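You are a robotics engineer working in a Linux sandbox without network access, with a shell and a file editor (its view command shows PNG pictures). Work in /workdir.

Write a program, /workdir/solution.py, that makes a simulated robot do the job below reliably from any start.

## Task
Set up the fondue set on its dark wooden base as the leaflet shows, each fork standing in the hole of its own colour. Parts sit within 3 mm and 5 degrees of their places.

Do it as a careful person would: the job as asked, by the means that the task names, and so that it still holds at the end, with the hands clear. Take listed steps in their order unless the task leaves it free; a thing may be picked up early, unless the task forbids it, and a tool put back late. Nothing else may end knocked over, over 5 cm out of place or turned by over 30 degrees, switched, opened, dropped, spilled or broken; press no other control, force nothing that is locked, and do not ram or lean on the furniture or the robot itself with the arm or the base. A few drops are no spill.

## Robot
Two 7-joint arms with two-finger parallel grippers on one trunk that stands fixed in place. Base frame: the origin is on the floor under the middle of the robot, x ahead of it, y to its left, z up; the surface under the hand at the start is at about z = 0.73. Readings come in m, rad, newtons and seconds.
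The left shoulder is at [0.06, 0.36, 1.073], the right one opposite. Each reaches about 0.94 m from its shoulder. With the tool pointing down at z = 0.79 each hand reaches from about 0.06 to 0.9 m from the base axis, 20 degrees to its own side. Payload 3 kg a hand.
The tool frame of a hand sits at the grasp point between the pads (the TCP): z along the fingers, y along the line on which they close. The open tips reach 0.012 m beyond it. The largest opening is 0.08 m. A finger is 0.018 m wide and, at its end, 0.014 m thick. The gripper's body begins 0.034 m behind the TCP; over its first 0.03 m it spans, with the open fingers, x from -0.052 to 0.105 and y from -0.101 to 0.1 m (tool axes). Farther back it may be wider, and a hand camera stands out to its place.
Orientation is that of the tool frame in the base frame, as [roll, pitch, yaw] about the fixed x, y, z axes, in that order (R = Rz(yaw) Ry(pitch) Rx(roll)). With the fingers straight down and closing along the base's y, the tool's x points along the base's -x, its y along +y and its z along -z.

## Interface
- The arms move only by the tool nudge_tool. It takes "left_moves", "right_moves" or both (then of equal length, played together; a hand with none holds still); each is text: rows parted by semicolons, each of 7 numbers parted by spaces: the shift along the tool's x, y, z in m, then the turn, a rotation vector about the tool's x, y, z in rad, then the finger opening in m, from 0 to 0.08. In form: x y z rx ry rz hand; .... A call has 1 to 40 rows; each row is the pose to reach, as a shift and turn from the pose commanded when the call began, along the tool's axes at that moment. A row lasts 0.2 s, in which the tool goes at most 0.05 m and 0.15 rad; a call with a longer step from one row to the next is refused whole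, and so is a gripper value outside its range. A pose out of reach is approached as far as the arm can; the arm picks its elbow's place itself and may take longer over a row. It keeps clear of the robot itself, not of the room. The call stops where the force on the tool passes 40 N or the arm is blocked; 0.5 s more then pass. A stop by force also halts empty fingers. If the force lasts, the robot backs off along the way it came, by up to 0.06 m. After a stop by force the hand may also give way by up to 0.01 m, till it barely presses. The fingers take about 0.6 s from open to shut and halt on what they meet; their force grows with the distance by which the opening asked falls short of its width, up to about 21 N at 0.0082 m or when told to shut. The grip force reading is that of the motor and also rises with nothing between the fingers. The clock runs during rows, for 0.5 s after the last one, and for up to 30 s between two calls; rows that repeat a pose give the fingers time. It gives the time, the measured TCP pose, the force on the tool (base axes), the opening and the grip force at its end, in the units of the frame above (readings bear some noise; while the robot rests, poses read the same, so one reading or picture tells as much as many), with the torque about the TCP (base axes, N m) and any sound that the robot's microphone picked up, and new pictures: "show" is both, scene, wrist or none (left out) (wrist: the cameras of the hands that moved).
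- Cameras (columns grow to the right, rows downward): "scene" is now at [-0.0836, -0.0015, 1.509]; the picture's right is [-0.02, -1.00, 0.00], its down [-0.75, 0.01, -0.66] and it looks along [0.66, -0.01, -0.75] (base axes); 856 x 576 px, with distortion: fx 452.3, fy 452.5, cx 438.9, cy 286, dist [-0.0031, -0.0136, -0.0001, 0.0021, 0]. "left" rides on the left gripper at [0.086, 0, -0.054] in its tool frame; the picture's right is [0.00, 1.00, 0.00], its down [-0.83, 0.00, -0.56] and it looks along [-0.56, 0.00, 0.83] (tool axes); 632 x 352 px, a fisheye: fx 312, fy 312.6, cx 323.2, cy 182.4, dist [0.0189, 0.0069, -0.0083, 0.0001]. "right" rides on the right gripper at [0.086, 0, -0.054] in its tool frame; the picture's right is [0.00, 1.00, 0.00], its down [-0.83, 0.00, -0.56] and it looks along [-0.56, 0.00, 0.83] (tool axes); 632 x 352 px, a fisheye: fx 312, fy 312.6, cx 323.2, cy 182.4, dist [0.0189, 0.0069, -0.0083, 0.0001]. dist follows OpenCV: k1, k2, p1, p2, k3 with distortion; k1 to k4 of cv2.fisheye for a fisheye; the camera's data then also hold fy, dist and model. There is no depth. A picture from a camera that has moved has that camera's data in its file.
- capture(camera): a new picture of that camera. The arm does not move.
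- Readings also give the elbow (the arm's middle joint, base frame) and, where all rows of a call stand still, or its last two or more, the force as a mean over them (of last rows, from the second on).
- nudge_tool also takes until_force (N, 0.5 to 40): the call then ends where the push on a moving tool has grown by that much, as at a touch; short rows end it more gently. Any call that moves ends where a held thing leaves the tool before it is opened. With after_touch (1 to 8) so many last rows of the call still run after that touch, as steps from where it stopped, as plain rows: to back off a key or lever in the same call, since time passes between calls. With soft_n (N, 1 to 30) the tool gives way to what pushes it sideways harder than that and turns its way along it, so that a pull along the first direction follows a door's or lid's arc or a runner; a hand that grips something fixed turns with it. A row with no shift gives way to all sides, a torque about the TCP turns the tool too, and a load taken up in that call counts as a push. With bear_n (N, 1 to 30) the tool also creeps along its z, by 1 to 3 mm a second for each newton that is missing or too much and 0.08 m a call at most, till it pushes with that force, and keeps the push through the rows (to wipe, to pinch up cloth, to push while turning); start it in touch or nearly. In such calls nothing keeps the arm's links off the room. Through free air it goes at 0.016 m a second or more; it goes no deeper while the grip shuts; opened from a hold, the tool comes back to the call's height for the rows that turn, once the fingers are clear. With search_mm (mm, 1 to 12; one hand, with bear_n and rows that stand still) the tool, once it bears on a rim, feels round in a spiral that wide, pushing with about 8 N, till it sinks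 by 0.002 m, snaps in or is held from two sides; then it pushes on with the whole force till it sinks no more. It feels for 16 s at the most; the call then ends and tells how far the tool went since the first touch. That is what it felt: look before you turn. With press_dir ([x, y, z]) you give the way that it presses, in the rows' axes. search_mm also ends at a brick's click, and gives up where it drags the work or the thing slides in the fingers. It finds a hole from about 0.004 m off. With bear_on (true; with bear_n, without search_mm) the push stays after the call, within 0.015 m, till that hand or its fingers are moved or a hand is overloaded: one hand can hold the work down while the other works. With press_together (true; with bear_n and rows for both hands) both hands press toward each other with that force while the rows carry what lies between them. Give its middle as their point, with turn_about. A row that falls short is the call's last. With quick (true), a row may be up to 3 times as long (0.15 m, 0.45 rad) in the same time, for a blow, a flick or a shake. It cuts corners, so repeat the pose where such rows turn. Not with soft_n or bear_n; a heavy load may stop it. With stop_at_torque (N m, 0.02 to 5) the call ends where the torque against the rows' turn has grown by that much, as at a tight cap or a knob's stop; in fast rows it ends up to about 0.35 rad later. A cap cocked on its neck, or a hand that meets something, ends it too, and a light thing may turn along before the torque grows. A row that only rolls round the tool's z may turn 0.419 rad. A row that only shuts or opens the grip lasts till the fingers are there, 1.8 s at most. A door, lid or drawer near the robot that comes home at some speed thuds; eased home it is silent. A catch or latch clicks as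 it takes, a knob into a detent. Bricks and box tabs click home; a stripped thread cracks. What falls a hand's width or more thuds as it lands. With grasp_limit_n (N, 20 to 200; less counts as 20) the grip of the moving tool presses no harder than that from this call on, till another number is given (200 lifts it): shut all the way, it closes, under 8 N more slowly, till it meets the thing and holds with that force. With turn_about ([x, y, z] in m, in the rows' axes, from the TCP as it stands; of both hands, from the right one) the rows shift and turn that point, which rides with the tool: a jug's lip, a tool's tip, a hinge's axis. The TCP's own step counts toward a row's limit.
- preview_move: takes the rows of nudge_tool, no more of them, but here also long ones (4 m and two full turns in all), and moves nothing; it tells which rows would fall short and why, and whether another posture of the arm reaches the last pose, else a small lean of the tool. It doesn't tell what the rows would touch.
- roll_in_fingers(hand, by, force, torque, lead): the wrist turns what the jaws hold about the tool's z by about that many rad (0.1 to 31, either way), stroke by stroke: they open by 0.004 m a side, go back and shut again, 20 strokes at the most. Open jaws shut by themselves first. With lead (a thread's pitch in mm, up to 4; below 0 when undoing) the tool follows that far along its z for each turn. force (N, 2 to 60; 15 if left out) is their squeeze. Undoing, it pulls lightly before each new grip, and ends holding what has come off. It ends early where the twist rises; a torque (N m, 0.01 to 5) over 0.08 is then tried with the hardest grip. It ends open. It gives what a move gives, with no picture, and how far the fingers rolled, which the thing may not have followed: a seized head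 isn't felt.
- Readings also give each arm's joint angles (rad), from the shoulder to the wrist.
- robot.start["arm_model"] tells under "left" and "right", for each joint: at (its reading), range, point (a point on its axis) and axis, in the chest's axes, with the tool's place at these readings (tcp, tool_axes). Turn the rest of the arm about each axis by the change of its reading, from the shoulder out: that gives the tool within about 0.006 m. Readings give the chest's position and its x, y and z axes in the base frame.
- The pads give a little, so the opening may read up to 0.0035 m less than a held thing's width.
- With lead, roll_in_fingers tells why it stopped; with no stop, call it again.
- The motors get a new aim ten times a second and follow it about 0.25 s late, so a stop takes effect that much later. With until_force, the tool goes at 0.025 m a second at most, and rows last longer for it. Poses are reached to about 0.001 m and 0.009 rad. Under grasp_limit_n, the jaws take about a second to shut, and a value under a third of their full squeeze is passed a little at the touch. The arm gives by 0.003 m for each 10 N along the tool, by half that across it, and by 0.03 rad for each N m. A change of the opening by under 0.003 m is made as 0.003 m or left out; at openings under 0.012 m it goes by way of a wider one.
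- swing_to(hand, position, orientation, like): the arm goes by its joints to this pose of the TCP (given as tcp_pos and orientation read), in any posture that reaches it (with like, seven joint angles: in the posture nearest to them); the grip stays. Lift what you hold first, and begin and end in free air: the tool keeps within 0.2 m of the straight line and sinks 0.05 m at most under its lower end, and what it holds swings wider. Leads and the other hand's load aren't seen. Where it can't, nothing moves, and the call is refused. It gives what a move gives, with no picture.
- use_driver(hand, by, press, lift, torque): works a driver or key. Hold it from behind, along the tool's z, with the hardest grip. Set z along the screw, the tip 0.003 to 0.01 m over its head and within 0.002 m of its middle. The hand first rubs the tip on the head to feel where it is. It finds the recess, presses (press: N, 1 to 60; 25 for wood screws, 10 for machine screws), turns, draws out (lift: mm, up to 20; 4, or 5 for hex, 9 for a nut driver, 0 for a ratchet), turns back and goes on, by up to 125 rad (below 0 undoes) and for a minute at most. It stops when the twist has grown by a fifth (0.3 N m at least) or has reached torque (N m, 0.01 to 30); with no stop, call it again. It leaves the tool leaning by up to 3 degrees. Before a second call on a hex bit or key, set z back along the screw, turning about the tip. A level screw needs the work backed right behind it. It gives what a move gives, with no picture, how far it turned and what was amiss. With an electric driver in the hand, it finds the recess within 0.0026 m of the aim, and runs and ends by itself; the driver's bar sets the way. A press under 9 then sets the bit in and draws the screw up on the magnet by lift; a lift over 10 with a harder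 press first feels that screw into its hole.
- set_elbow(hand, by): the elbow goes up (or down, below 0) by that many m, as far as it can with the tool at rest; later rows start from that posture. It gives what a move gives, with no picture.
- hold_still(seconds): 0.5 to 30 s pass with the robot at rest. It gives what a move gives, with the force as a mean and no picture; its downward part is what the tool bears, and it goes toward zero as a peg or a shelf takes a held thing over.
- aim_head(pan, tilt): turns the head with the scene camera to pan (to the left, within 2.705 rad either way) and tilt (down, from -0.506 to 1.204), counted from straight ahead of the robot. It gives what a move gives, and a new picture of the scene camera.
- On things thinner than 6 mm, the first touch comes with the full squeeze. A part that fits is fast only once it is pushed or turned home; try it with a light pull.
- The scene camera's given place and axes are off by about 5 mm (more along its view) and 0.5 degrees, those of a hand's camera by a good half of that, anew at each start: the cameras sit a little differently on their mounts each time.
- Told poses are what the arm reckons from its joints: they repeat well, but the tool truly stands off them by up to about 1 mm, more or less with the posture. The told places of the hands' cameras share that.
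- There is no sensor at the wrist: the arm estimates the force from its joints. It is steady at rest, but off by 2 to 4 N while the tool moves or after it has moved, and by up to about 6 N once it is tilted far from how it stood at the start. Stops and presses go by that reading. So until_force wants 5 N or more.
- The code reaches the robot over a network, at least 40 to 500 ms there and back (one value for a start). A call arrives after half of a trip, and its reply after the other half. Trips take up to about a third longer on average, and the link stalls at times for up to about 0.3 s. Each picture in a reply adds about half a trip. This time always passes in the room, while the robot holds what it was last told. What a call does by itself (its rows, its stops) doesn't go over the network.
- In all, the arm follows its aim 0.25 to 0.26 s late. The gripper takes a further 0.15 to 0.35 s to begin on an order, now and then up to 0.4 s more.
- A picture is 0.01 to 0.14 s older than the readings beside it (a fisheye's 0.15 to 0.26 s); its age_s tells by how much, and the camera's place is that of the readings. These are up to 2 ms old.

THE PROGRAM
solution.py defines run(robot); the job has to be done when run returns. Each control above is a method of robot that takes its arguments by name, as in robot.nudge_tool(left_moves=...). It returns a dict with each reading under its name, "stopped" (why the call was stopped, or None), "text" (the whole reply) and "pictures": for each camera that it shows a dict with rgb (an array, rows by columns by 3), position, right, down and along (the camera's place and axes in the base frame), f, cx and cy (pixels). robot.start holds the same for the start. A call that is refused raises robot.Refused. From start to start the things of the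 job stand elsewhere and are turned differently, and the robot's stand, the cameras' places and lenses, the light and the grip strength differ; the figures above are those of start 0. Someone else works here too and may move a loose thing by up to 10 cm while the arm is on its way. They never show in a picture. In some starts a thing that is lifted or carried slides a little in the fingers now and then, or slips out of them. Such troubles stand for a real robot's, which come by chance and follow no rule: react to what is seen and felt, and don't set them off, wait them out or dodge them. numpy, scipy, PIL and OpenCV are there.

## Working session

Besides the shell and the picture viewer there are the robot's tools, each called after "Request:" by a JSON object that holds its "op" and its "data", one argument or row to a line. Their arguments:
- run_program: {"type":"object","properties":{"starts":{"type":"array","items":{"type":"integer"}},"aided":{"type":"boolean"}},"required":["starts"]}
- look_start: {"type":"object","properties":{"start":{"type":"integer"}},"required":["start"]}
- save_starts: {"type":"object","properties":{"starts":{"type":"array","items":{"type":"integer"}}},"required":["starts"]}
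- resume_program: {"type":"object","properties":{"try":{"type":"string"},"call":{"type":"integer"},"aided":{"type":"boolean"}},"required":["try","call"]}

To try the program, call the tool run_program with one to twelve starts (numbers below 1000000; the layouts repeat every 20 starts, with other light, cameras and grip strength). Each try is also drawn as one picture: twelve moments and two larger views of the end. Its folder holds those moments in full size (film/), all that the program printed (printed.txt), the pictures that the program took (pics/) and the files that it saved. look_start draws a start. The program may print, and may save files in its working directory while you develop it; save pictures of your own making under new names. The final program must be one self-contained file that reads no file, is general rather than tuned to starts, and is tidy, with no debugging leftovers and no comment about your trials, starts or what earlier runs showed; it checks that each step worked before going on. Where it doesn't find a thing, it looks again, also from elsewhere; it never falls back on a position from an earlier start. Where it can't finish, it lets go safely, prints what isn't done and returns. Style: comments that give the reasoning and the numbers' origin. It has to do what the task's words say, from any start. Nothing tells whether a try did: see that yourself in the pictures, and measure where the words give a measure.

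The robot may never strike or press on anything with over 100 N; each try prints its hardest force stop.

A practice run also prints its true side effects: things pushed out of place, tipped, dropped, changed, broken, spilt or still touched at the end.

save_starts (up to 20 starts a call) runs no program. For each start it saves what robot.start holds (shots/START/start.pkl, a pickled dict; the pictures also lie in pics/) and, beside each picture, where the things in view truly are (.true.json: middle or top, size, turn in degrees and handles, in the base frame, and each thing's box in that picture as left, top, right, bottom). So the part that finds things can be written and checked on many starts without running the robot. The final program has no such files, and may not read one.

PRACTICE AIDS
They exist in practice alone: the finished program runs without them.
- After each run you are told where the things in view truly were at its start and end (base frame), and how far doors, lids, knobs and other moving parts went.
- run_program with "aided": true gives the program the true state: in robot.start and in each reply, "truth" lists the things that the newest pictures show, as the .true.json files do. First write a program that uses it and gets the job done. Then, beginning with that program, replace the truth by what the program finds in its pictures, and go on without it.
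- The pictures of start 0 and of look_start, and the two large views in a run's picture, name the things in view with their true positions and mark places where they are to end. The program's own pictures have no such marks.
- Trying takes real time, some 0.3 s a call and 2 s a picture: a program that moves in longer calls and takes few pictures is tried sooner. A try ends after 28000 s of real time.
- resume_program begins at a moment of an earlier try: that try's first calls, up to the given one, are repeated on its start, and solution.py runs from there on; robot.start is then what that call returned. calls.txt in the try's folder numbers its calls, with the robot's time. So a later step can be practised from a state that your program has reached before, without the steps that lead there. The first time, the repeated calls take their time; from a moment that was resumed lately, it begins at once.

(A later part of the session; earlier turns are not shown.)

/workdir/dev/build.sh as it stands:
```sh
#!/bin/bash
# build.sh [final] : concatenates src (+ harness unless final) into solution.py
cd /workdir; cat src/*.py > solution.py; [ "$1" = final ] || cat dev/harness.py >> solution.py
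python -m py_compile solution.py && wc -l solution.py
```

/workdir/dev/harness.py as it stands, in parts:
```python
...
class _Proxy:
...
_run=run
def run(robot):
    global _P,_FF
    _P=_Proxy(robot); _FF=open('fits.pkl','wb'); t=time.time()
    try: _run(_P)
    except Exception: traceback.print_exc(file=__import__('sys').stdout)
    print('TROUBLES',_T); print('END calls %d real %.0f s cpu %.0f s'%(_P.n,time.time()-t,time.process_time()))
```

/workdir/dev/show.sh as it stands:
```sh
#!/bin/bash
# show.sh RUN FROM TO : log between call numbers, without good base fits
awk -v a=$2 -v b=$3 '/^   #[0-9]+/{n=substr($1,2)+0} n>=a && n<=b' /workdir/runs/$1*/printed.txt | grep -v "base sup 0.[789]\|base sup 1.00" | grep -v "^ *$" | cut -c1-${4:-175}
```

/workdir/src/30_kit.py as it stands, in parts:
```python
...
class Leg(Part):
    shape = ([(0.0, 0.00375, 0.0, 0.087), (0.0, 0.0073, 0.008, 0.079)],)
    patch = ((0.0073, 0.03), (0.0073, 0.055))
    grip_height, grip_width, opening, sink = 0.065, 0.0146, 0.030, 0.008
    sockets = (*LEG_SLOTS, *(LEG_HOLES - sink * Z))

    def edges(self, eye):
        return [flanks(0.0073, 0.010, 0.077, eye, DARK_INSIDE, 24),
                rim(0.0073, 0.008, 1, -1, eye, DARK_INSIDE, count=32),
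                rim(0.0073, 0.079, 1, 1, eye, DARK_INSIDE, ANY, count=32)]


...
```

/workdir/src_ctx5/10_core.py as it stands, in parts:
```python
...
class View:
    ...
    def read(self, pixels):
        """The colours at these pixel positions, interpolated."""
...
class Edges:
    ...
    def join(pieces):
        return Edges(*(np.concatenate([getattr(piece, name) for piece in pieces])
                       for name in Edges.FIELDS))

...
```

```bash
cd /workdir && sed -i 's/= 0.065, 0.0146/= 0.060, 0.0146/' src/30_kit.py && python - <<'EOF'
s=open('dev/harness.py').read()
a=s.index('def run(robot):')
s=s[:a]+'''def run(robot):
    global _P,_FF
    import sys; out=sys.stdout; sys.stdout=open('log.txt','w')
    _P=_Proxy(robot); _FF=open('fits.pkl','wb'); t=time.time(); tb=''
    try: _run(_P)
    except Exception: tb=traceback.format_exc(); print(tb)
    print('END calls %d real %.0f s cpu %.0f s'%(_P.n,time.time()-t,time.process_time()))
    sys.stdout.close(); sys.stdout=out
    print(tb[-700:],'TROUBLES',_T,'misfits',' '.join('%s%.1f'%(p.name[:2],p.misfit) for p in _J.steps),[l for l in open('log.txt') if l.startswith('Not done')])
'''
open('dev/harness.py','w').write(s)
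EOF
sed -i 's#/workdir/runs/$1\*/printed.txt#$(ls /workdir/runs/$1*/log.txt 2>/dev/null || ls /workdir/runs/$1*/printed.txt)#' dev/show.sh; dev/build.sh; python dev/t_plan.py "[0,8,10,12,16]"
```

```text
1856 solution.py
0 [ 677. -100.] cup R1.0/15/11 cro R1.0/8/6 leg R1.0/15/6 leg R1.0/15/4 leg R1.0/8/4 rin R1.0/0/12 pot L1.0/0/12 col R1.0/8/19 for R0.6/0/21 for R0.7/0/7 for L1.0/38/7 for L1.0/0/7 for L0.7/0/7 for L1.0/0/7 7s
8 [ 777. -100.] cup R1.0/15/8 cro R0.9/0/16 leg R1.0/15/5 leg R1.0/15/5 leg R1.0/0/4 rin R0.2/15/12 pot L1.0/23/12 col R1.0/0/19 for R0.4/30/21 for R0.7/0/7 for* L0.7/0/5 for R0.7/0/7 for L0.9/30/7 for L0.6/8/7 for L1.0/0/7 6s
10 [ 777. -150.] cup R1.0/15/6 cro R1.0/0/6 leg R1.0/15/5 leg R1.0/15/4 leg R1.0/0/4 rin R0.3/23/12 pot R0.3/8/12 col R1.0/0/19 for R0.7/15/21 for R0.7/0/7 for R0.3/23/7 for R0.8/30/7 for R0.7/15/7 for R1.0/0/7 6s
12 [677. -50.] cup R0.8/23/15 cro R1.0/15/6 leg R1.0/15/6 leg R1.0/15/4 leg R1.0/8/4 rin R1.0/0/12 pot L1.0/0/12 col R1.0/8/19 for R0.6/23/21 for R0.7/0/7 for L1.0/15/10 for L1.0/0/7 for L0.7/0/7 for L1.0/0/7 5s
16 [777. -50.] cup R0.8/23/11 cro R1.0/8/6 leg R1.0/23/4 leg R1.0/15/5 leg R1.0/0/4 rin R0.2/15/12 pot L1.0/0/12 col R1.0/0/19 for* L0.7/38/10 for R1.0/15/7 for R0.7/15/7 for L0.7/38/7 for L1.0/23/7 for L0.7/8/7 for L1.0/0/7 7s
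```

Request:
{"op": "run_program", "data": {
  "starts": [4,19,8,1],
  "aided": true
}}

```text
start 4: the program ran to its end; ended at 1392 s after 372 calls; force stops 0; side effects: none; picture: runs/014_start4/film.png
truly, at the start (base frame, m): burner cup middle [0.713, 0.04, 0.757], turned -103.0 degrees; burner crown middle [0.809, -0.124, 0.747], turned 44.0 degrees; stand leg middle [0.735, 0.1, 0.786], turned -90.0 degrees; stand leg middle [0.735, 0.145, 0.786], turned -90.0 degrees; stand leg middle [0.735, 0.19, 0.786], turned -90.0 degrees; pot ring middle [0.555, 0.38, 0.751], turned -90.0 degrees; cheese pot middle [0.484, -0.259, 0.779], turned -173.0 degrees; splash collar middle [0.713, 0.3, 0.751], turned -90.0 degrees; fondue fork middle [0.725, -0.303, 0.836], turned -90.0 degrees; fondue fork middle [0.725, -0.177, 0.836], turned -90.0 degrees; fondue fork middle [0.725, -0.345, 0.836], turned -90.0 degrees; fondue fork middle [0.725, -0.135, 0.836], turned -90.0 degrees; fondue fork middle [0.725, -0.261, 0.836], turned -90.0 degrees; fondue fork middle [0.725, -0.219, 0.836], turned -90.0 degrees; fondue base middle [0.573, 0.05, 0.761], turned -90.0 degrees; fondue leaflet middle [0.9, 0.25, 0.863], turned -90.0 degrees
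truly, at the end (base frame, m): burner cup middle [0.573, 0.049, 0.767], turned 2.0 degrees; stand leg middle [0.544, -0.001, 0.794], turned -112.0 degrees; stand leg middle [0.543, 0.101, 0.794], turned -91.0 degrees; pot ring middle [0.573, 0.05, 0.833], turned -90.0 degrees; cheese pot middle [0.573, 0.049, 0.871], turned -90.0 degrees; splash collar middle [0.573, 0.05, 0.915], turned -112.0 degrees; fondue fork middle [0.523, 0.177, 0.846], turned -90.0 degrees; fondue fork middle [0.573, 0.177, 0.846], turned -91.0 degrees; fondue fork middle [0.623, 0.177, 0.846], turned -90.0 degrees; fondue fork middle [0.298, -0.231, 0.736], turned 33.0 degrees; fondue fork middle [0.573, -0.077, 0.846], turned -90.0 degrees; fondue fork middle [0.623, -0.077, 0.846], turned -90.0 degrees; serviette middle [0.39, -0.723, 0.747], its own corners [[0.393, -0.654, 0.733], [0.321, -0.71, 0.731], [0.37, -0.859, 0.731], [0.47, -0.72, 0.731]], 34% lying open
 TROUBLES ['#110 stopped in row 7 (left hand): the held thing left the tool; the comman', '#232 stopped in row 11 (right hand): the held thing left the tool; the comm', '#252 no hand camera can get a view there', '#256 the fork was not found', '#275 no hand camera can get a view there', '#279 the fork was not found', '#298 no hand camera can get a view there', '#302 the fork was not found', '#321 no hand camera can get a view there', '#325 the fork was not found', '#344 no hand camera can get a view there', '#348 the fork was not found', '#367 no hand camera can get a view there', '#371 the fork was not found', '#371 the fork did not get to its place'] misfits cu0.2 cr0.4 le0.1 le0.2 le0.1 ri0.1 po0.3 co0.3 fo0.2 fo0.1 fo0.1 fo0.2 fo0.1 foinf ['Not done: the fork did not get to its place. Not in place: fork.\n']

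start 19: the program ran to its end; ended at 337 s after 98 calls; force stops 0; side effects: none; picture: runs/014_start19/film.png
truly, at the start (base frame, m): burner cup middle [0.586, 0.106, 0.757], turned 97.0 degrees; burner crown middle [0.543, -0.064, 0.751], turned 143.0 degrees; stand leg middle [0.515, -0.15, 0.786], turned 90.0 degrees; stand leg middle [0.515, -0.195, 0.786], turned 90.0 degrees; stand leg middle [0.515, -0.24, 0.786], turned 90.0 degrees; pot ring middle [0.695, -0.43, 0.751], turned 90.0 degrees; cheese pot middle [0.652, 0.262, 0.779], turned -164.0 degrees; splash collar middle [0.537, -0.35, 0.751], turned 90.0 degrees; fondue fork middle [0.525, 0.253, 0.836], turned 90.0 degrees; fondue fork middle [0.525, 0.127, 0.836], turned 90.0 degrees; fondue fork middle [0.525, 0.295, 0.836], turned 90.0 degrees; fondue fork middle [0.525, 0.085, 0.836], turned 90.0 degrees; fondue fork middle [0.525, 0.211, 0.836], turned 90.0 degrees; fondue fork middle [0.525, 0.169, 0.836], turned 90.0 degrees; fondue parts board middle [0.615, -0.1, 0.749], turned 90.0 degrees; fondue base middle [0.677, -0.1, 0.761], turned 90.0 degrees
truly, at the end (base frame, m): burner cup middle [0.677, -0.099, 0.767], turned 81.0 degrees; burner crown middle [0.543, -0.064, 0.751], turned 143.0 degrees; stand leg middle [0.515, -0.15, 0.786], turned 90.0 degrees; stand leg middle [0.515, -0.195, 0.786], turned 90.0 degrees; stand leg middle [0.515, -0.24, 0.786], turned 90.0 degrees; pot ring middle [0.695, -0.43, 0.751], turned 90.0 degrees; cheese pot middle [0.652, 0.262, 0.779], turned -164.0 degrees; splash collar middle [0.537, -0.35, 0.751], turned 90.0 degrees; fondue fork middle [0.525, 0.253, 0.836], turned 90.0 degrees; fondue fork middle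 [0.524, 0.127, 0.836], turned 90.0 degrees; fondue fork middle [0.525, 0.295, 0.836], turned 90.0 degrees; fondue fork middle [0.525, 0.085, 0.836], turned 90.0 degrees; fondue fork middle [0.525, 0.211, 0.836], turned 90.0 degrees; fondue fork middle [0.525, 0.169, 0.836], turned 90.0 degrees; teal t-shirt middle [0.418, 0.578, 0.752], its own corners (two of the hem, then the upper outer ends) [[0.376, 0.598, 0.731], [0.411, 0.564, 0.752], [0.334, 0.645, 0.733], [0.386, 0.504, 0.731]], the middle of its top edge [0.517, 0.656, 0.734], 24% lying open; fondue leaflet middle [0.35, -0.3, 0.863], turned 90.0 degrees
 TROUBLES ['#90 no grip on the crown has room and reach', '#91 no grip on the crown has room and reach', '#92 no grip on the crown has room and reach', '#93 no grip on the crown has room and reach', '#94 no grip on the crown has room and reach', '#95 no grip on the crown has room and reach', '#96 no grip on the crown has room and reach', '#97 the crown did not get to its place'] misfits cu0.9 cr81.6 le72.2 le65.6 le58.0 ri114.4 po124.8 co110.1 fo173.4 fo128.5 fo177.0 fo70.2 fo79.5 fo58.5 ['Not done: the crown did not get to its place. Not in place: crown, leg, leg, leg, ring, pot, collar, fork, fork, fork, fork, fork, fork.\n']

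start 8: the program ran to its end; ended at 850 s after 243 calls; force stops 0; side effects: none; picture: runs/014_start8/film.png
truly, at the start (base frame, m): burner cup middle [0.53, -0.008, 0.748], turned -167.0 degrees; burner crown middle [0.554, 0.149, 0.75], turned -169.0 degrees; stand leg middle [0.615, -0.15, 0.786], turned 90.0 degrees; stand leg middle [0.615, -0.195, 0.786], turned 90.0 degrees; stand leg middle [0.615, -0.24, 0.786], turned 90.0 degrees; pot ring middle [0.795, -0.43, 0.751], turned 90.0 degrees; cheese pot middle [0.755, 0.278, 0.779], turned -171.0 degrees; splash collar middle [0.637, -0.35, 0.751], turned 90.0 degrees; fondue fork middle [0.625, 0.253, 0.836], turned 90.0 degrees; fondue fork middle [0.625, 0.127, 0.836], turned 90.0 degrees; fondue fork middle [0.625, 0.295, 0.836], turned 90.0 degrees; fondue fork middle [0.625, 0.085, 0.836], turned 90.0 degrees; fondue fork middle [0.625, 0.211, 0.836], turned 90.0 degrees; fondue fork middle [0.625, 0.169, 0.836], turned 90.0 degrees; fondue leaflet middle [0.45, -0.3, 0.863], turned 90.0 degrees; peg middle [0.46, 0.2, 0.738], turned 174.0 degrees
truly, at the end (base frame, m): burner cup middle [0.778, -0.1, 0.767], turned 94.0 degrees; burner crown middle [0.779, -0.1, 0.79], turned 180.0 degrees; stand leg middle [0.808, -0.151, 0.794], turned 173.0 degrees; stand leg middle [0.719, -0.1, 0.794], turned 99.0 degrees; pot ring middle [0.778, -0.099, 0.833], turned 90.0 degrees; cheese pot middle [0.778, -0.099, 0.871], turned -90.0 degrees; splash collar middle [0.778, -0.1, 0.915], turned 75.0 degrees; fondue fork middle [0.828, -0.226, 0.846], turned 90.0 degrees; fondue fork middle [0.778, -0.226, 0.846], turned 90.0 degrees; fondue fork middle [0.728, -0.227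, 0.846], turned 90.0 degrees; fondue fork middle [0.828, 0.027, 0.846], turned -90.0 degrees; fondue fork middle [0.778, 0.027, 0.846], turned 90.0 degrees; fondue fork middle [0.727, 0.028, 0.846], turned 90.0 degrees; teal t-shirt middle [0.518, 0.578, 0.752], its own corners (two of the hem, then the upper outer ends) [[0.476, 0.598, 0.731], [0.511, 0.564, 0.752], [0.434, 0.645, 0.733], [0.486, 0.504, 0.731]], the middle of its top edge [0.618, 0.656, 0.734], 24% lying open; fondue leaflet middle [0.45, -0.3, 0.863], turned 90.0 degrees
 TROUBLES ['#189 the fork does not go in'] misfits cu0.4 cr0.2 le0.3 le0.2 le0.2 ri0.1 po0.4 co0.5 fo0.6 fo0.6 fo0.1 fo0.1 fo0.3 fo0.7 []

start 1: the program ran to its end; ended at 899 s after 247 calls; force stops 0; side effects: none; picture: runs/014_start1/film.png
truly, at the start (base frame, m): burner cup middle [0.485, 0.174, 0.753], turned -177.0 degrees; burner crown middle [0.558, -0.161, 0.751], turned 37.0 degrees; stand leg middle [0.565, -0.25, 0.786], turned 90.0 degrees; stand leg middle [0.565, -0.295, 0.786], turned 90.0 degrees; stand leg middle [0.565, -0.34, 0.786], turned 90.0 degrees; pot ring middle [0.745, -0.53, 0.751], turned 90.0 degrees; cheese pot middle [0.785, 0.111, 0.779], turned 134.0 degrees; splash collar middle [0.587, -0.45, 0.751], turned 90.0 degrees; fondue fork middle [0.575, 0.153, 0.836], turned 90.0 degrees; fondue fork middle [0.575, 0.027, 0.836], turned 90.0 degrees; fondue fork middle [0.575, 0.195, 0.836], turned 90.0 degrees; fondue fork middle [0.575, -0.015, 0.836], turned 90.0 degrees; fondue fork middle [0.575, 0.111, 0.836], turned 90.0 degrees; fondue fork middle [0.575, 0.069, 0.836], turned 90.0 degrees; fondue leaflet middle [0.4, -0.4, 0.863], turned 90.0 degrees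; fondue parts board middle [0.665, -0.2, 0.749], turned 90.0 degrees
truly, at the end (base frame, m): burner cup middle [0.728, -0.201, 0.767], turned 168.0 degrees; burner crown middle [0.727, -0.201, 0.79], turned -1.0 degrees; stand leg middle [0.756, -0.149, 0.794], turned 120.0 degrees; stand leg middle [0.757, -0.251, 0.794], turned 82.0 degrees; stand leg middle [0.668, -0.2, 0.794], turned 97.0 degrees; pot ring middle [0.727, -0.2, 0.833], turned -150.0 degrees; cheese pot middle [0.727, -0.201, 0.871], turned 90.0 degrees; splash collar middle [0.728, -0.201, 0.915], turned 97.0 degrees; fondue fork middle [0.522, 0.172, 0.76], turned 110.0 degrees; fondue fork middle [0.575, 0.027, 0.836], turned 90.0 degrees; fondue fork middle [0.573, 0.197, 0.836], turned 91.0 degrees; fondue fork middle [0.575, -0.015, 0.836], turned 90.0 degrees; fondue fork middle [0.575, 0.111, 0.836], turned 90.0 degrees; fondue fork middle [0.575, 0.069, 0.836], turned 90.0 degrees; fondue leaflet middle [0.4, -0.4, 0.863], turned 90.0 degrees; teal t-shirt middle [0.468, 0.478, 0.752], its own corners (two of the hem, then the upper outer ends) [[0.426, 0.498, 0.731], [0.461, 0.464, 0.752], [0.384, 0.545, 0.733], [0.436, 0.404, 0.731]], the middle of its top edge [0.568, 0.556, 0.734], 24% lying open
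 TROUBLES ['#119 stopped in row 9 (right hand): the held thing left the tool; the comma', '#137 no hand camera can get a view there', '#141 the fork was not found', '#158 no hand camera can get a view there', '#162 the fork was not found', '#179 no hand camera can get a view there', '#183 the fork was not found', '#200 no hand camera can get a view there', '#204 the fork was not found', '#221 no hand camera can get a view there', '#225 the fork was not found', '#242 no hand camera can get a view there', '#246 the fork was not found', '#246 the fork did not get to its place'] misfits cu0.4 cr0.4 le0.2 le0.2 le0.1 ri0.1 po0.5 co0.5 foinf fo128.3 fo176.8 fo70.1 fo79.4 fo58.2 ['Not done: the fork did not get to its place. Not in place: fork, fork, fork, fork, fork, fork.\n']
```

```bash
cd /workdir && dev/show.sh 014_start4 106 116 330; echo ......; dev/show.sh 014_start4 228 235 330; echo ......; dev/show.sh 014_start1 114 121 330; grep -n "=>\|STAND" runs/014_start4/log.txt | head -20
```

```text
   #106 t357 L rows 9 {'show': 'wrist'} -> p [545.7  -0.5 881. ] F [ 1.1  0.8 -0.8] w 29.9  
      fit[109] leg sup 0.73 view 1.00 p [543.8  -1.6 752.3] d [0.2 0.1 0. ] tilt 0.3 yaw -112.3 | vs truth [-0.5 -0.6  1.8] tilt 0.0 yaw -112.0
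   => leg off [-0.  -0.1  0. ] tilt 0.4 yaw -22.5 misfit 0.08
CARRY leg
   plan leg left score 1.00 lean 15 target [-51. -29.  12.]
   #107 t361 L rows 13 {'show': 'wrist'} -> p [736.  145.2 873. ] F [ 0.3  0.7 -0.2] w 29.9  
      fit[110] leg sup 0.90 view 1.00 p [735.8 144.5 743.1] d [ 1.2 -0.6  0.1] tilt 0.6 yaw -89.8 | vs truth [ 0.5 -0.1  0.6] tilt 0.0 yaw -90.0
   plan leg left score 1.00 lean 15 target [-51. -29.  12.]
PICK leg
   #108 t366 L rows 19 {'until_force': 8} -> p [735.7 144.8 802.8] F [ 1.7  0.6 -1.2] w 29.9  
   #109 t368 L rows 3 {} -> p [735.6 144.9 802.7] F [ 1.6  0.5 -1.2] w 15.0  
   #110 t370 L rows 7 {'show': 'wrist'} -> p [736.4 143.7 843. ] F [ 2.   2.7 -1.4] w 0.0 TOUCH clock: 370.1 | left_tcp_pos: [0.7364, 0.1437, 0.843] | left_orientation: [-3.14, -0.248, 2.36] | left_contact_force: [2.0, 2.7, -1.4] | left_mean force: [2.6, 2.24, 1.19] | left_torque: [-0.22, 0.39, -0.02] | left_gripper_width: 0.0 |
   #111 t372 L rows 3 {} -> p [736.5 143.7 843.1] F [ 2.1  2.6 -2. ] w 29.9  
   #112 t375 L rows 10 {'show': 'wrist'} -> p [735.9 143.9 912.5] F [ 1.8  1.5 -0.5] w 29.9  
      fit[111] leg sup 0.95 view 1.00 p [735.3 144.1 743.2] d [-0.5 -0.4  0.1] tilt 0.0 yaw -89.8 | vs truth [ 0.3 -0.9  0.7] tilt 0.0 yaw -90.0
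leg: stopped in row 7 (left hand): the held thing left the tool; the commanded pose is now the measured one
REVIEW 
CARRY leg
   plan leg left score 1.00 lean 15 target [-51. -29.  12.]
   #113 t377 L rows 4 {'show': 'wrist'} -> p [736.2 144.5 873.2] F [ 1.   1.6 -1.5] w 29.9  
      fit[112] leg sup 0.88 view 1.00 p [735.7 144.1 743.2] d [ 0.4 -0.1  0. ] tilt 0.1 yaw -89.8 | vs truth [ 0.7 -1.   0.7] tilt 0.0 yaw -90.0
   plan leg left score 1.00 lean 15 target [-51. -29.  12.]
PICK leg
   #114 t381 L rows 18 {'until_force': 8} -> p [736.1 144.1 802.7] F [1.6 2.9 1.3] w 29.9  
   #115 t383 L rows 3 {} -> p [736.1 144.1 802.8] F [1.7 3.  1.6] w 15.0  
   #116 t385 L rows 7 {'show': 'wrist'} -> p [736.  144.2 840.6] F [ 0.9  1.9 -1.2] w 15.0  
      fit[113] leg sup 0.79 view 0.78 p [735.  144.3 781.7] d [0.2 0.4 0.4] tilt 0.4 yaw -89.8 held0 tcp [ 0.5  0.7 59.1] | vs truth [-0.4 -0.6  1.2] tilt 0.0 yaw -91.0
INSERT leg
......
   #228 t745 R rows 9 {'show': 'wrist'} -> p [ 722.5 -137.1  983.9] F [-1.2 -0.2 -1.4] w 18.0  
      fit[214] fork sup 0.77 view 0.78 p [ 726.7 -135.2  738.5] d [1.5 0.5 0. ] tilt 1.2 yaw -90.2 | vs truth [-0.3 -0.4 -0.6] tilt 0.0 yaw -90.0
   plan fork right score 1.00 lean 0 target [127. -50.  10.]
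PICK fork
   #229 t750 R rows 18 {'until_force': 8} -> p [ 723.6 -136.2  913.8] F [ 0.2  0.8 -0.8] w 18.0  
   #230 t751 R rows 3 {} -> p [ 723.6 -136.2  914. ] F [ 0.2  0.7 -1. ] w 8.2  
   #231 t754 R rows 11 {'show': 'wrist'} -> p [ 723.5 -135.9  979.1] F [-2.5  0.7 -2.1] w 8.2  
      fit[215] fork sup 0.90 view 1.00 p [ 724.7 -135.2  803.1] d [-1.7 -1.2 -0. ] tilt 0.5 yaw -90.2 held0 tcp [  0.    0.4 175.6] | vs truth [-1.2 -0.3 -0.9] tilt 0.0 yaw -90.0
INSERT fork
   #232 t758 R rows 13 {'show': 'wrist'} -> p [532.3 -90.3 988.8] F [-0.9  0.7 -2.1] w 0.0 TOUCH clock: 757.6 | left_tcp_pos: [0.4221, 0.6202, 1.1195] | left_orientation: [3.14, 0.002, -2.545] | left_contact_force: [-1.6, 3.6, -1.7] | left_torque: [-0.47, 0.09, -0.13] | left_gripper_width: 0.0262 | left_grasp_force: 0.2 | left_j
   #233 t759 R rows 3 {} -> p [532.  -89.9 988.9] F [-0.4  0.3 -1.5] w 18.0  
   #234 t762 R rows 9 {'show': 'wrist'} -> p [ 532.1  -90.  1058.6] F [-1.4  0.3 -1.3] w 18.0  
      fit[217] fork sup 0.26 view 0.75 p [522.  -77.9 748.3] d [-0.  -0.3 -0. ] tilt 0.1 yaw -90.2 NOSHOW | vs truth [-50.9  -1.2  -0.7] tilt 0.0 yaw -90.0
fork: stopped in row 11 (right hand): the held thing left the tool; the commanded pose is now the measured one
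REVIEW 
CARRY fork
SEEK fork
   #235 t764 R rows 7 {'show': 'wrist'} -> p [ 450.6 -119.4 1039.4] F [-0.6 -0.6 -0.9] w 18.0  
      fit[218] fork sup 0.18 view 0.75 p [519.6 -73.5 748.4] d [-2.5  4.1  0. ] tilt 1.9 yaw -90.2 NOSHOW | vs truth [-55.    6.2  -0.7] tilt 0.0 yaw -90.0
      fit[219] fork sup 0.14 view 0.77 p [ 723.3 -129.4  738.4] d [-0.6  6.8  0.1] tilt 3.0 yaw -90.2 NOSHOW | vs truth [ 99.9 -47.3 -10.8] tilt 0.0 yaw -90.0
      fit[220] fork sup 0.05 view 0.77 p [ 723.7 -179.   738.3] d [-0.  -0.8 -0. ] tilt 0.4 yaw -90.2 NOSHOW | vs truth [ 100.7 -102.7  -10.7] tilt 0.0 yaw -90.0
      fit[221] fork sup 0.08 view 0.77 p [ 724.3 -221.5  738.4] d [ 0.7 -1.2  0.1] tilt 0.3 yaw -90.2 NOSHOW | vs truth [ 101.6 -144.9  -10.6] tilt 0.0 yaw -90.0
      fit[222] fork sup 0.07 view 0.77 p [ 723.5 -262.2  738.3] d [ 0.  0. -0.] tilt 0.0 yaw -90.2 NOSHOW | vs truth [ 100.5 -185.3  -10.7] tilt 0.0 yaw -90.0
      fit[223] fork sup 0.02 view 0.77 p [ 723.4 -304.2  738.3] d [-0.  0. -0.] tilt 0.0 yaw -90.2 NOSHOW | vs truth [ 100.3 -227.3  -10.7] tilt 0.0 yaw -90.0
      fit[224] fork sup 0.03 view 0.78 p [ 723.  -346.5  738.3] d [-0.2 -0.2 -0. ] tilt 0.3 yaw -90.2 NOSHOW | vs truth [  99.7 -269.9  -10.7] tilt 0.0 yaw -90.0
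      fit[225] fork sup 0.18 view 0.75 p [519.6 -73.5 748.4] d [-2.5  4.1  0. ] tilt 1.9 yaw -90.2 NOSHOW | vs truth [-55.    6.2  -0.7] tilt 0.0 yaw -90.0
......
   #114 t337 R rows 9 {'show': 'wrist'} -> p [ 515.9   92.9 1029.2] F [-1.6 -2.3 -1. ] w 18.1  
      fit[104] fork sup 0.63 view 0.77 p [576.2 151.8 738.1] d [0.8 1.  0.1] tilt 0.6 yaw 89.9 | vs truth [ 1.1 -0.1 -0.9] tilt 0.0 yaw 90.0
      fit[105] fork sup 0.65 view 0.77 p [576.6 152.6 738.3] d [1.3 0.4 0.1] tilt 0.6 yaw 89.9 | vs truth [ 1.8  0.7 -0.7] tilt 0.0 yaw 90.0
      fit[106] fork sup 0.00 view 0.00 p [ 677.1 -327.8  748.4] d [0. 0. 0.] tilt 0.0 yaw 90.0 NOSHOW | vs truth [ 102.1 -312.7    9.4] tilt 0.0 yaw 90.0
      fit[107] fork sup 0.00 view 0.00 p [ 727.1 -327.8  748.5] d [0. 0. 0.] tilt 0.0 yaw 90.0 NOSHOW | vs truth [ 152.1 -312.7    9.5] tilt 0.0 yaw 90.0
      fit[108] fork sup 0.00 view 0.00 p [ 777.1 -327.8  748.5] d [0. 0. 0.] tilt 0.0 yaw 90.0 NOSHOW | vs truth [ 202.1 -312.7    9.5] tilt 0.0 yaw 90.0
      fit[109] fork sup 0.15 view 0.75 p [673.9 -81.6 748.4] d [-3.4 -7.8  0.1] tilt 3.6 yaw 90.0 NOSHOW | vs truth [ 96.4 -72.2   9.3] tilt 0.0 yaw 90.0
      fit[110] fork sup 0.03 view 0.75 p [726.9 -74.6 748.3] d [-0.3 -0.8 -0. ] tilt 0.2 yaw 90.0 NOSHOW | vs truth [151.7 -59.8   9.3] tilt 0.0 yaw 90.0
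      fit[111] fork sup 0.10 view 0.75 p [777.7 -74.6 748.5] d [ 0.4 -0.8  0.1] tilt 0.5 yaw 90.0 NOSHOW | vs truth [202.8 -60.4   9.5] tilt 0.0 yaw 90.0
   plan fork right score 0.33 lean 8 target [-127.  -50.   10.]
   #115 t340 R rows 9 {'show': 'wrist'} -> p [577.4 155.4 982.9] F [ 0.3 -2.3 -0.7] w 18.1  
      fit[112] fork sup 0.74 view 0.77 p [576.1 152.  738.2] d [-0.5 -0.6 -0.1] tilt 0.3 yaw 89.9 | vs truth [ 0.7 -0.7 -0.8] tilt 0.0 yaw 90.0
   plan fork right score 0.33 lean 0 target [-127.  -50.   10.]
PICK fork
   #116 t346 R rows 25 {'until_force': 8} -> p [575.1 152.5 913.6] F [-1.1 -3.3  0. ] w 18.1  
   #117 t348 R rows 3 {} -> p [575.2 152.5 913.5] F [-1.1 -3.3 -0.3] w 8.0  
   #118 t351 R rows 11 {'show': 'wrist'} -> p [575.1 153.  977.6] F [ 0.2 -2.9  0.4] w 8.0  
      fit[113] fork sup 0.59 view 1.00 p [575.5 151.8 802.1] d [-0.6 -0.2 -0.1] tilt 0.3 yaw 89.9 held0 tcp [ -0.1   0.1 175.5] | vs truth [ 0.5 -0.6 -0.9] tilt 0.0 yaw 90.0
INSERT fork
   #119 t354 R rows 36 {'show': 'wrist'} -> p [ 547.5   57.2 1068.7] F [-1.  -3.4 -0.4] w 0.0 TOUCH clock: 353.9 | left_tcp_pos: [0.4202, 0.6195, 1.1189] | left_orientation: [-3.136, 0.002, -2.541] | left_contact_force: [0.5, -0.3, -1.7] | left_torque: [0.11, 0.01, 0.01] | left_gripper_width: 0.08 | left_grasp_force: 0.0 | left_
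   #120 t356 R rows 3 {} -> p [ 547.5   57.3 1068.8] F [-0.9 -3.4  0. ] w 18.1  
   #121 t358 R rows 10 {'show': 'wrist'} -> p [ 547.2   57.6 1138.5] F [0.1 0.4 0. ] w 18.1  
      fit[114] fork sup 0.15 view 0.78 p [577.5 153.7 738.3] d [1.4 1.8 0.1] tilt 1.0 yaw 89.9 NOSHOW | vs truth [  3.1 -39.6  -0.7] tilt 0.0 yaw 90.0
fork: stopped in row 9 (right hand): the held thing left the tool; the commanded pose is now the measured one
REVIEW 
CARRY fork
SEEK fork
79:   => cup off [ 0.4 -0.4 -0. ] tilt 1.2 yaw -165.0 misfit 0.24
84:STAND fork
129:   => fork off [ 0.1 -0.1  0.1] tilt 0.2 yaw 0.0 misfit 0.06
130:STAND fork
157:   => fork off [0.2 0.4 0.1] tilt 0.5 yaw -0.0 misfit 0.15
187:   => crown off [ 1.  -0.5 -0.5] tilt 0.6 yaw 89.9 misfit 0.41
188:STAND fork
216:   => fork off [ 0.  -0.2  0.1] tilt 0.8 yaw -0.0 misfit 0.16
217:STAND fork
244:   => fork off [-0.1 -0.2 -0.1] tilt 0.7 yaw -0.0 misfit 0.15
273:   => leg off [-0.  -0.1  0. ] tilt 0.4 yaw -22.5 misfit 0.08
314:   => leg off [ 0.4 -0.1 -0. ] tilt 0.4 yaw -0.0 misfit 0.15
341:   => leg off [0.1 0.2 0.2] tilt 0.2 yaw -15.0 misfit 0.1
369:   => ring off [-0.3 -0.2  0.1] tilt 0.4 yaw 120.5 misfit 0.14
397:   => pot off [0.5 0.2 0.7] tilt 0.0 yaw 179.4 misfit 0.29
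428:   => collar off [ 0.5  0.6 -0.3] tilt 0.1 yaw 67.5 misfit 0.28
456:   => fork off [ 0.3 -0.6 -0. ] tilt 0.2 yaw -0.0 misfit 0.23
483:   => fork off [-0.1 -0.4 -0. ] tilt 0.4 yaw -0.0 misfit 0.13
510:   => fork off [0.2 0.2 0. ] tilt 0.3 yaw 0.1 misfit 0.11
537:   => fork off [-0.5 -0.   0.1] tilt 0.4 yaw 0.0 misfit 0.18
```

View /workdir/runs/014_start1/film.png

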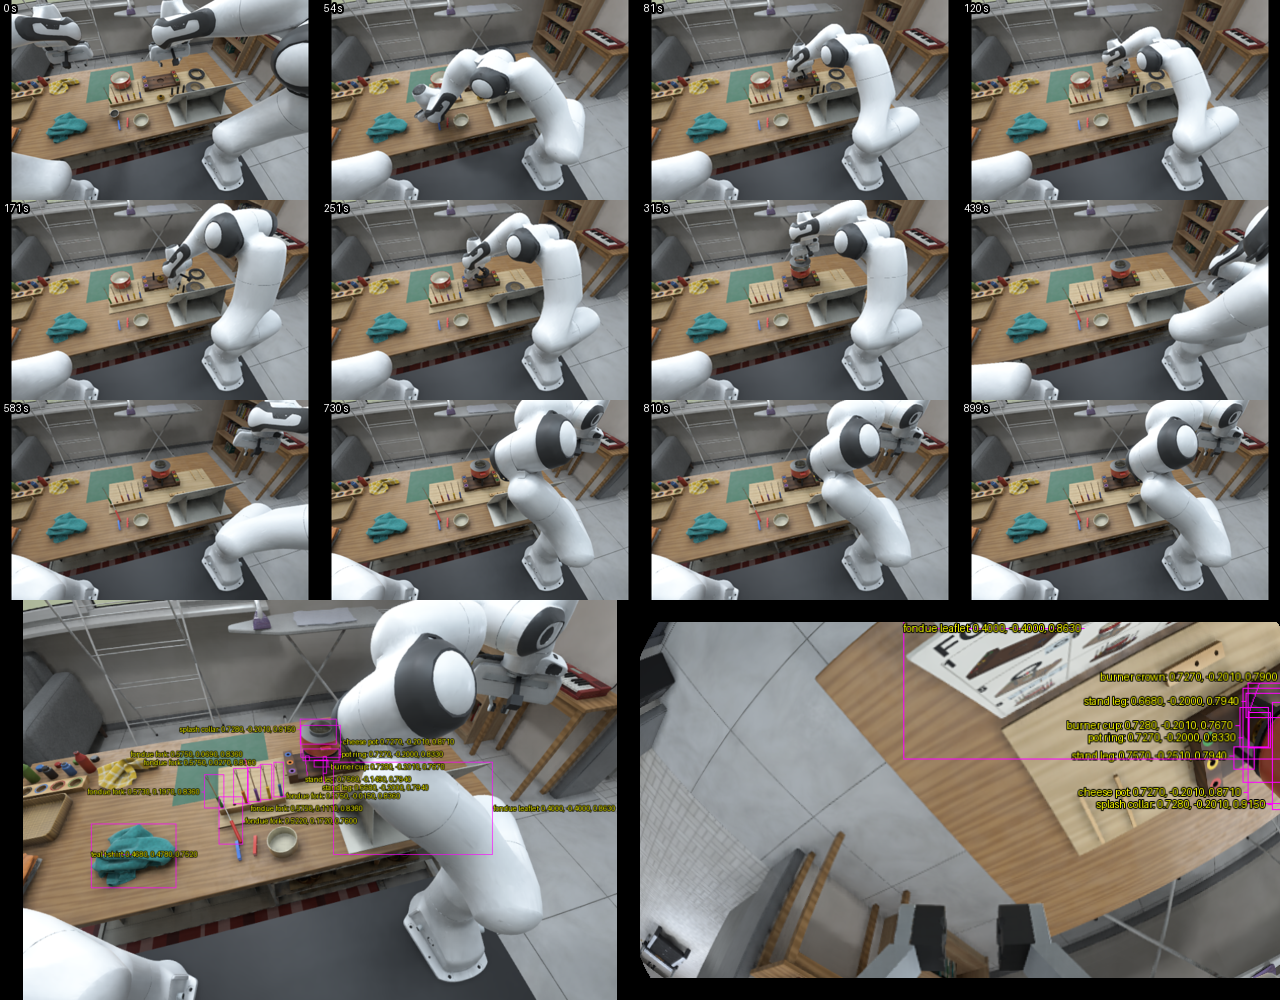

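```bash
cd /workdir && grep -n "=>\|plan \|CARRY\|cup:" runs/014_start19/log.txt | head -40; dev/show.sh 014_start19 8 34 200
```

```text
31:CARRY cup
32:   plan cup left score 0.01 lean 15 target [ 0.  0. 10.]
33:   plan cup right score 0.15 lean 8 target [ 0.  0. 10.]
34:   plan cup right score 0.26 lean 8 target [ 0.  0. 10.]
35:   plan cup right score 0.33 lean 0 target [ 0.  0. 10.]
37:CARRY fork
38:   plan fork right score 0.66 lean 0 target [-127.   50.   10.]
42:   plan fork right score 0.64 lean 0 target [-127.   50.   10.]
64:   => fork off [ 0.1 -0.4  0.1] tilt 0.3 yaw -0.0 misfit 0.15
66:CARRY fork
67:   plan fork right score 0.66 lean 0 target [-127.  -50.   10.]
70:   plan fork right score 0.64 lean 0 target [-127.  -50.   10.]
92:   => fork off [ 0.8  0.2 -0. ] tilt 0.5 yaw 0.1 misfit 0.29
94:CARRY fork
95:   plan fork right score 0.65 lean 0 target [-127.   -0.   10.]
98:   plan fork right score 0.63 lean 0 target [-127.   -0.   10.]
120:   => fork off [ 0.5 -0.4  0. ] tilt 0.3 yaw 0.0 misfit 0.21
121:   plan cup right score 0.33 lean 0 target [ 0.  0. 10.]
125:   plan cup right score 0.33 lean 0 target [ 0.  0. 10.]
147:   => cup off [0.2 0.1 1. ] tilt 0.3 yaw -105.0 misfit 0.36
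149:CARRY fork
150:   plan fork right score 0.65 lean 0 target [269. 152.   0.]
154:   plan fork right score 0.65 lean 0 target [269. 152.   0.]
179:   => fork off [ 0.2  0.2 -0.1] tilt 0.2 yaw 0.0 misfit 0.1
181:CARRY fork
182:   plan fork right score 0.67 lean 0 target [227. 152.   0.]
185:   plan fork right score 0.67 lean 0 target [227. 152.   0.]
207:   => fork off [-0.2  0.9 -0.1] tilt 0.1 yaw 0.0 misfit 0.32
209:CARRY fork
210:   plan fork right score 0.67 lean 0 target [185. 152.   0.]
213:   plan fork right score 0.67 lean 0 target [185. 152.   0.]
235:   => fork off [ 0.5  0.2 -0.1] tilt 0.2 yaw 0.0 misfit 0.17
236:CARRY crown
237:   plan crown left score -4.61 lean 30 target [ 0.  0. 39.]
238:   plan crown left score -4.61 lean 30 target [ 0.  0. 39.]
239:   plan crown left score -4.61 lean 30 target [ 0.  0. 39.]
240:   plan crown left score -4.61 lean 30 target [ 0.  0. 39.]
246:CARRY crown
247:   plan crown left score -3.65 lean 30 target [ 0.  0. 39.]
248:   plan crown left score -3.65 lean 30 target [ 0.  0. 39.]
   #8 t39 R rows 14 {'show': 'wrist'} -> p [468.7 132.  992.7] F [-1.3 -1.   0. ] w 80.0  
      fit[7] fork sup 0.93 view 0.78 p [527.   85.2 738.9] d [ 1.2  0.2 -0. ] tilt 0.3 yaw 90.0 | vs truth [ 1.5  0.1 -0.1] tilt 0.0 yaw 90.0
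      fit[8] fork sup 0.82 view 0.78 p [526.4 127.2 738.9] d [ 0.6  0.2 -0. ] tilt 0.1 yaw 90.0 | vs truth [ 1.2  0.2 -0.1] tilt 0.0 yaw 90.0
      fit[9] fork sup 0.94 view 0.78 p [526.9 169.4 738.9] d [ 1.1  0.4 -0. ] tilt 0.3 yaw 90.1 | vs truth [ 1.4  0.3 -0.1] tilt 0.0 yaw 90.0
      fit[10] fork sup 0.79 view 0.78 p [526.8 211.2 739. ] d [1.1 0.2 0. ] tilt 0.2 yaw 90.1 | vs truth [ 1.5  0.2 -0. ] tilt 0.0 yaw 90.0
      fit[11] fork sup 0.70 view 0.77 p [526.2 252.1 738.9] d [ 0.4 -0.9 -0.1] tilt 0.3 yaw 90.0 | vs truth [ 0.7 -0.9 -0.1] tilt 0.0 yaw 90.0
      fit[12] fork sup 0.76 view 0.78 p [526.  294.  738.9] d [ 0.2 -0.9 -0.1] tilt 0.2 yaw 89.9 | vs truth [ 0.7 -0.9 -0.1] tilt 0.0 yaw 90.0
   #9 t44 R rows 14 {'show': 'wrist'} -> p [ 624.2 -114.3  936.7] F [-1.2 -0.4 -1.5] w 80.0  
CARRY cup
   plan cup left score 0.01 lean 15 target [ 0.  0. 10.]
   plan cup right score 0.15 lean 8 target [ 0.  0. 10.]
   plan cup right score 0.26 lean 8 target [ 0.  0. 10.]
   plan cup right score 0.33 lean 0 target [ 0.  0. 10.]
STAND fork
CARRY fork
   plan fork right score 0.66 lean 0 target [-127.   50.   10.]
   #10 t48 R rows 3 {} -> p [ 624.1 -114.2  936.9] F [-1.3 -0.3 -1.5] w 17.5  
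   #11 t51 R rows 12 {'show': 'wrist'} -> p [527.1  85.7 984.4] F [-1.1 -2.6 -0.3] w 17.5  
      fit[14] fork sup 0.92 view 0.77 p [527.2  85.2 739.4] d [ 0.3 -0.5 -0. ] tilt 0.5 yaw 90.0 | vs truth [1.3 0.2 0.4] tilt 0.0 yaw 90.0
   plan fork right score 0.64 lean 0 target [-127.   50.   10.]
PICK fork
   #12 t56 R rows 19 {'until_force': 8} -> p [524.7  85.1 914.6] F [-0.6  0.7 -1. ] w 17.5  
   #13 t57 R rows 3 {} -> p [524.7  85.1 914.6] F [-0.5  0.6 -0.8] w 8.2  
   #14 t60 R rows 11 {'show': 'wrist'} -> p [524.6  84.7 980.2] F [-0.4 -0.6 -1.2] w 8.2  
      fit[15] fork sup 0.89 view 1.00 p [526.5  85.6 804.2] d [-1.1  0.2 -0.8] tilt 0.5 yaw 90.2 held0 tcp [ -0.1  -0.2 175.9] | vs truth [ 0.6  0.4 -0.8] tilt 0.0 yaw 90.0
INSERT fork
   #15 t65 R rows 16 {'show': 'wrist'} -> p [ 626.3 -226.8  990.4] F [-0.6 -1.  -1.5] w 8.2  
      fit[16] fork sup 0.92 view 1.00 p [ 626.  -227.5  815.1] d [-1.1  0.1  0.3] tilt 0.4 yaw 89.8 held0 tcp [ -0.1  -0.2 175.6] | vs truth [0.4 0.  0.1] tilt 0.0 yaw 90.0
   #16 t68 R rows 10 {'until_force': 8, 'show': 'wrist'} -> p [ 628.5 -226.3  969.8] F [-0.7 -0.9 -1.7] w 8.2  
      fit[18] fork sup 0.92 view 1.00 p [ 627.6 -227.   794.3] d [-0.4  0.  -0. ] tilt 0.5 yaw 89.8 held0 tcp [ -0.1  -0.1 175.7] | vs truth [0.3 0.5 0.3] tilt 0.0 yaw 90.0
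   #17 t71 R rows 4 {'until_force': 8, 'show': 'wrist'} -> p [ 628.6 -226.5  963.9] F [ 0.7 -1.8 -1.9] w 8.2  
      fit[20] fork sup 0.94 view 1.00 p [ 627.7 -227.   788.2] d [ 0.2 -0.  -0. ] tilt 0.5 yaw 89.8 held0 tcp [ -0.1  -0.  175.7] | vs truth [0.3 0.6 0.2] tilt 0.0 yaw 90.0
   #18 t78 R rows 32 {'until_force': 6} -> p [ 629.1 -225.9  924.4] F [-1.4 -1.8 -0.7] w 8.2 TOUCH 
   #19 t79 R rows 1 {} -> p [ 629.  -225.9  925.8] F [-1.4 -1.1 -0.4] w 8.2  
   #20 t80 R rows 3 {} -> p [ 629.  -225.9  925.8] F [-1.4 -1.1 -0.2] w 17.9  
   #21 t83 R rows 10 {'show': 'wrist'} -> p [ 628.2 -225.9  995.8] F [ 0.4 -1.4 -1.3] w 17.9  
      fit[23] fork sup 0.80 view 0.75 p [ 627.6 -226.7  749.6] d [-0.  -0.   0.1] tilt 0.3 yaw 90.0 | vs truth [ 1.1 -0.4  0.6] tilt 0.0 yaw 90.0
   => fork off [ 0.1 -0.4  0.1] tilt 0.3 yaw -0.0 misfit 0.15
STAND fork
CARRY fork
   plan fork right score 0.66 lean 0 target [-127.  -50.   10.]
   #22 t88 R rows 17 {'show': 'wrist'} -> p [526.6 127.3 985.3] F [-0.2 -0.4  0.2] w 17.9  
      fit[24] fork sup 0.79 view 0.77 p [526.3 127.  739.1] d [ 0.2 -0.5 -0. ] tilt 0.2 yaw 90.0 | vs truth [0.9 0.2 0.1] tilt 0.0 yaw 90.0
   plan fork right score 0.64 lean 0 target [-127.  -50.   10.]
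PICK fork
   #23 t93 R rows 18 {'until_force': 8} -> p [525.6 127.3 914.4] F [-1.7 -1.1  0. ] w 17.9  
   #24 t94 R rows 3 {} -> p [525.6 127.3 914.2] F [-1.6 -1.  -0.1] w 8.2  
   #25 t97 R rows 11 {'show': 'wrist'} -> p [524.9 127.2 979. ] F [ 0.3 -0.8 -1.7] w 8.2  
      fit[25] fork sup 0.75 view 1.00 p [525.9 125.8 803.9] d [-0.4 -1.3 -0.4] tilt 0.7 yaw 90.1 held0 tcp [ -0.1  -0.5 175.5] | vs truth [ 1.3 -0.3 -0.1] tilt 0.0 yaw 90.0
INSERT fork
   #26 t102 R rows 19 {'show': 'wrist'} -> p [ 727.8 -227.3  988.6] F [-0.2 -1.2 -0.7] w 8.2  
      fit[26] fork sup 0.87 view 1.00 p [ 727.8 -226.8  813.5] d [-0.9  0.3  0.4] tilt 0.2 yaw 90.2 held0 tcp [ -0.1  -0.7 175.2] | vs truth [ 0.6  0.1 -0.5] tilt 0.0 yaw 90.0
   #27 t106 R rows 9 {'until_force': 8, 'show': 'wrist'} -> p [ 727.9 -227.3  968.8] F [-1.2 -1.7 -0.5] w 8.2  
      fit[28] fork sup 0.86 view 1.00 p [ 728.3 -226.5  793.6] d [ 0.1 -0.   0.2] tilt 0.3 yaw 90.2 held0 tcp [ -0.1  -1.1 175. ] | vs truth [0.8 0.4 0.6] tilt 0.0 yaw 90.0
   #28 t108 R rows 4 {'until_force': 8, 'show': 'wrist'} -> p [ 728.2 -227.2  963.4] F [-0.8  0.2 -0.7] w 8.2  
      fit[30] fork sup 0.87 view 1.00 p [ 728.4 -226.7  788.4] d [ 0.2 -0.1  0.2] tilt 0.4 yaw 90.2 held0 tcp [ -0.1  -1.3 174.8] | vs truth [0.7 0.2 0.4] tilt 0.0 yaw 90.0
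   #29 t116 R rows 32 {'until_force': 6} -> p [ 727.6 -227.2  924.2] F [-1.2 -1.1 -0.1] w 8.2 TOUCH 
   #30 t117 R rows 1 {} -> p [ 727.6 -227.2  925.1] F [-1.7 -0.8 -0.7] w 8.2  
   #31 t119 R rows 3 {} -> p [ 727.7 -227.2  925.2] F [-1.7 -0.8 -0.5] w 17.9  
   #32 t121 R rows 10 {'show': 'wrist'} -> p [ 727.6 -227.2  994.9] F [ 0.7 -1.5 -0.7] w 17.9  
      fit[33] fork sup 0.89 view 0.76 p [ 728.2 -226.6  748.9] d [ 0.4  0.2 -0. ] tilt 0.5 yaw 90.1 | vs truth [ 0.6  0.  -0.1] tilt 0.0 yaw 90.0
   => fork off [ 0.8  0.2 -0. ] tilt 0.5 yaw 0.1 misfit 0.29
STAND fork
CARRY fork
   plan fork right score 0.65 lean 0 target [-127.   -0.   10.]
   #33 t127 R rows 20 {'show': 'wrist'} -> p [525.8 169.6 984.1] F [-0.4  0.  -1. ] w 17.9  
      fit[34] fork sup 0.82 view 0.77 p [527.  169.1 738.8] d [ 0.4 -0.3 -0. ] tilt 0.3 yaw 90.1 | vs truth [ 1.5  0.1 -0.2] tilt 0.0 yaw 90.0
   plan fork right score 0.63 lean 0 target [-127.   -0.   10.]
PICK fork
   #34 t132 R rows 18 {'until_force': 8} -> p [526.2 168.8 913.6] F [ 0.8 -1.  -1.8] w 17.9  
```

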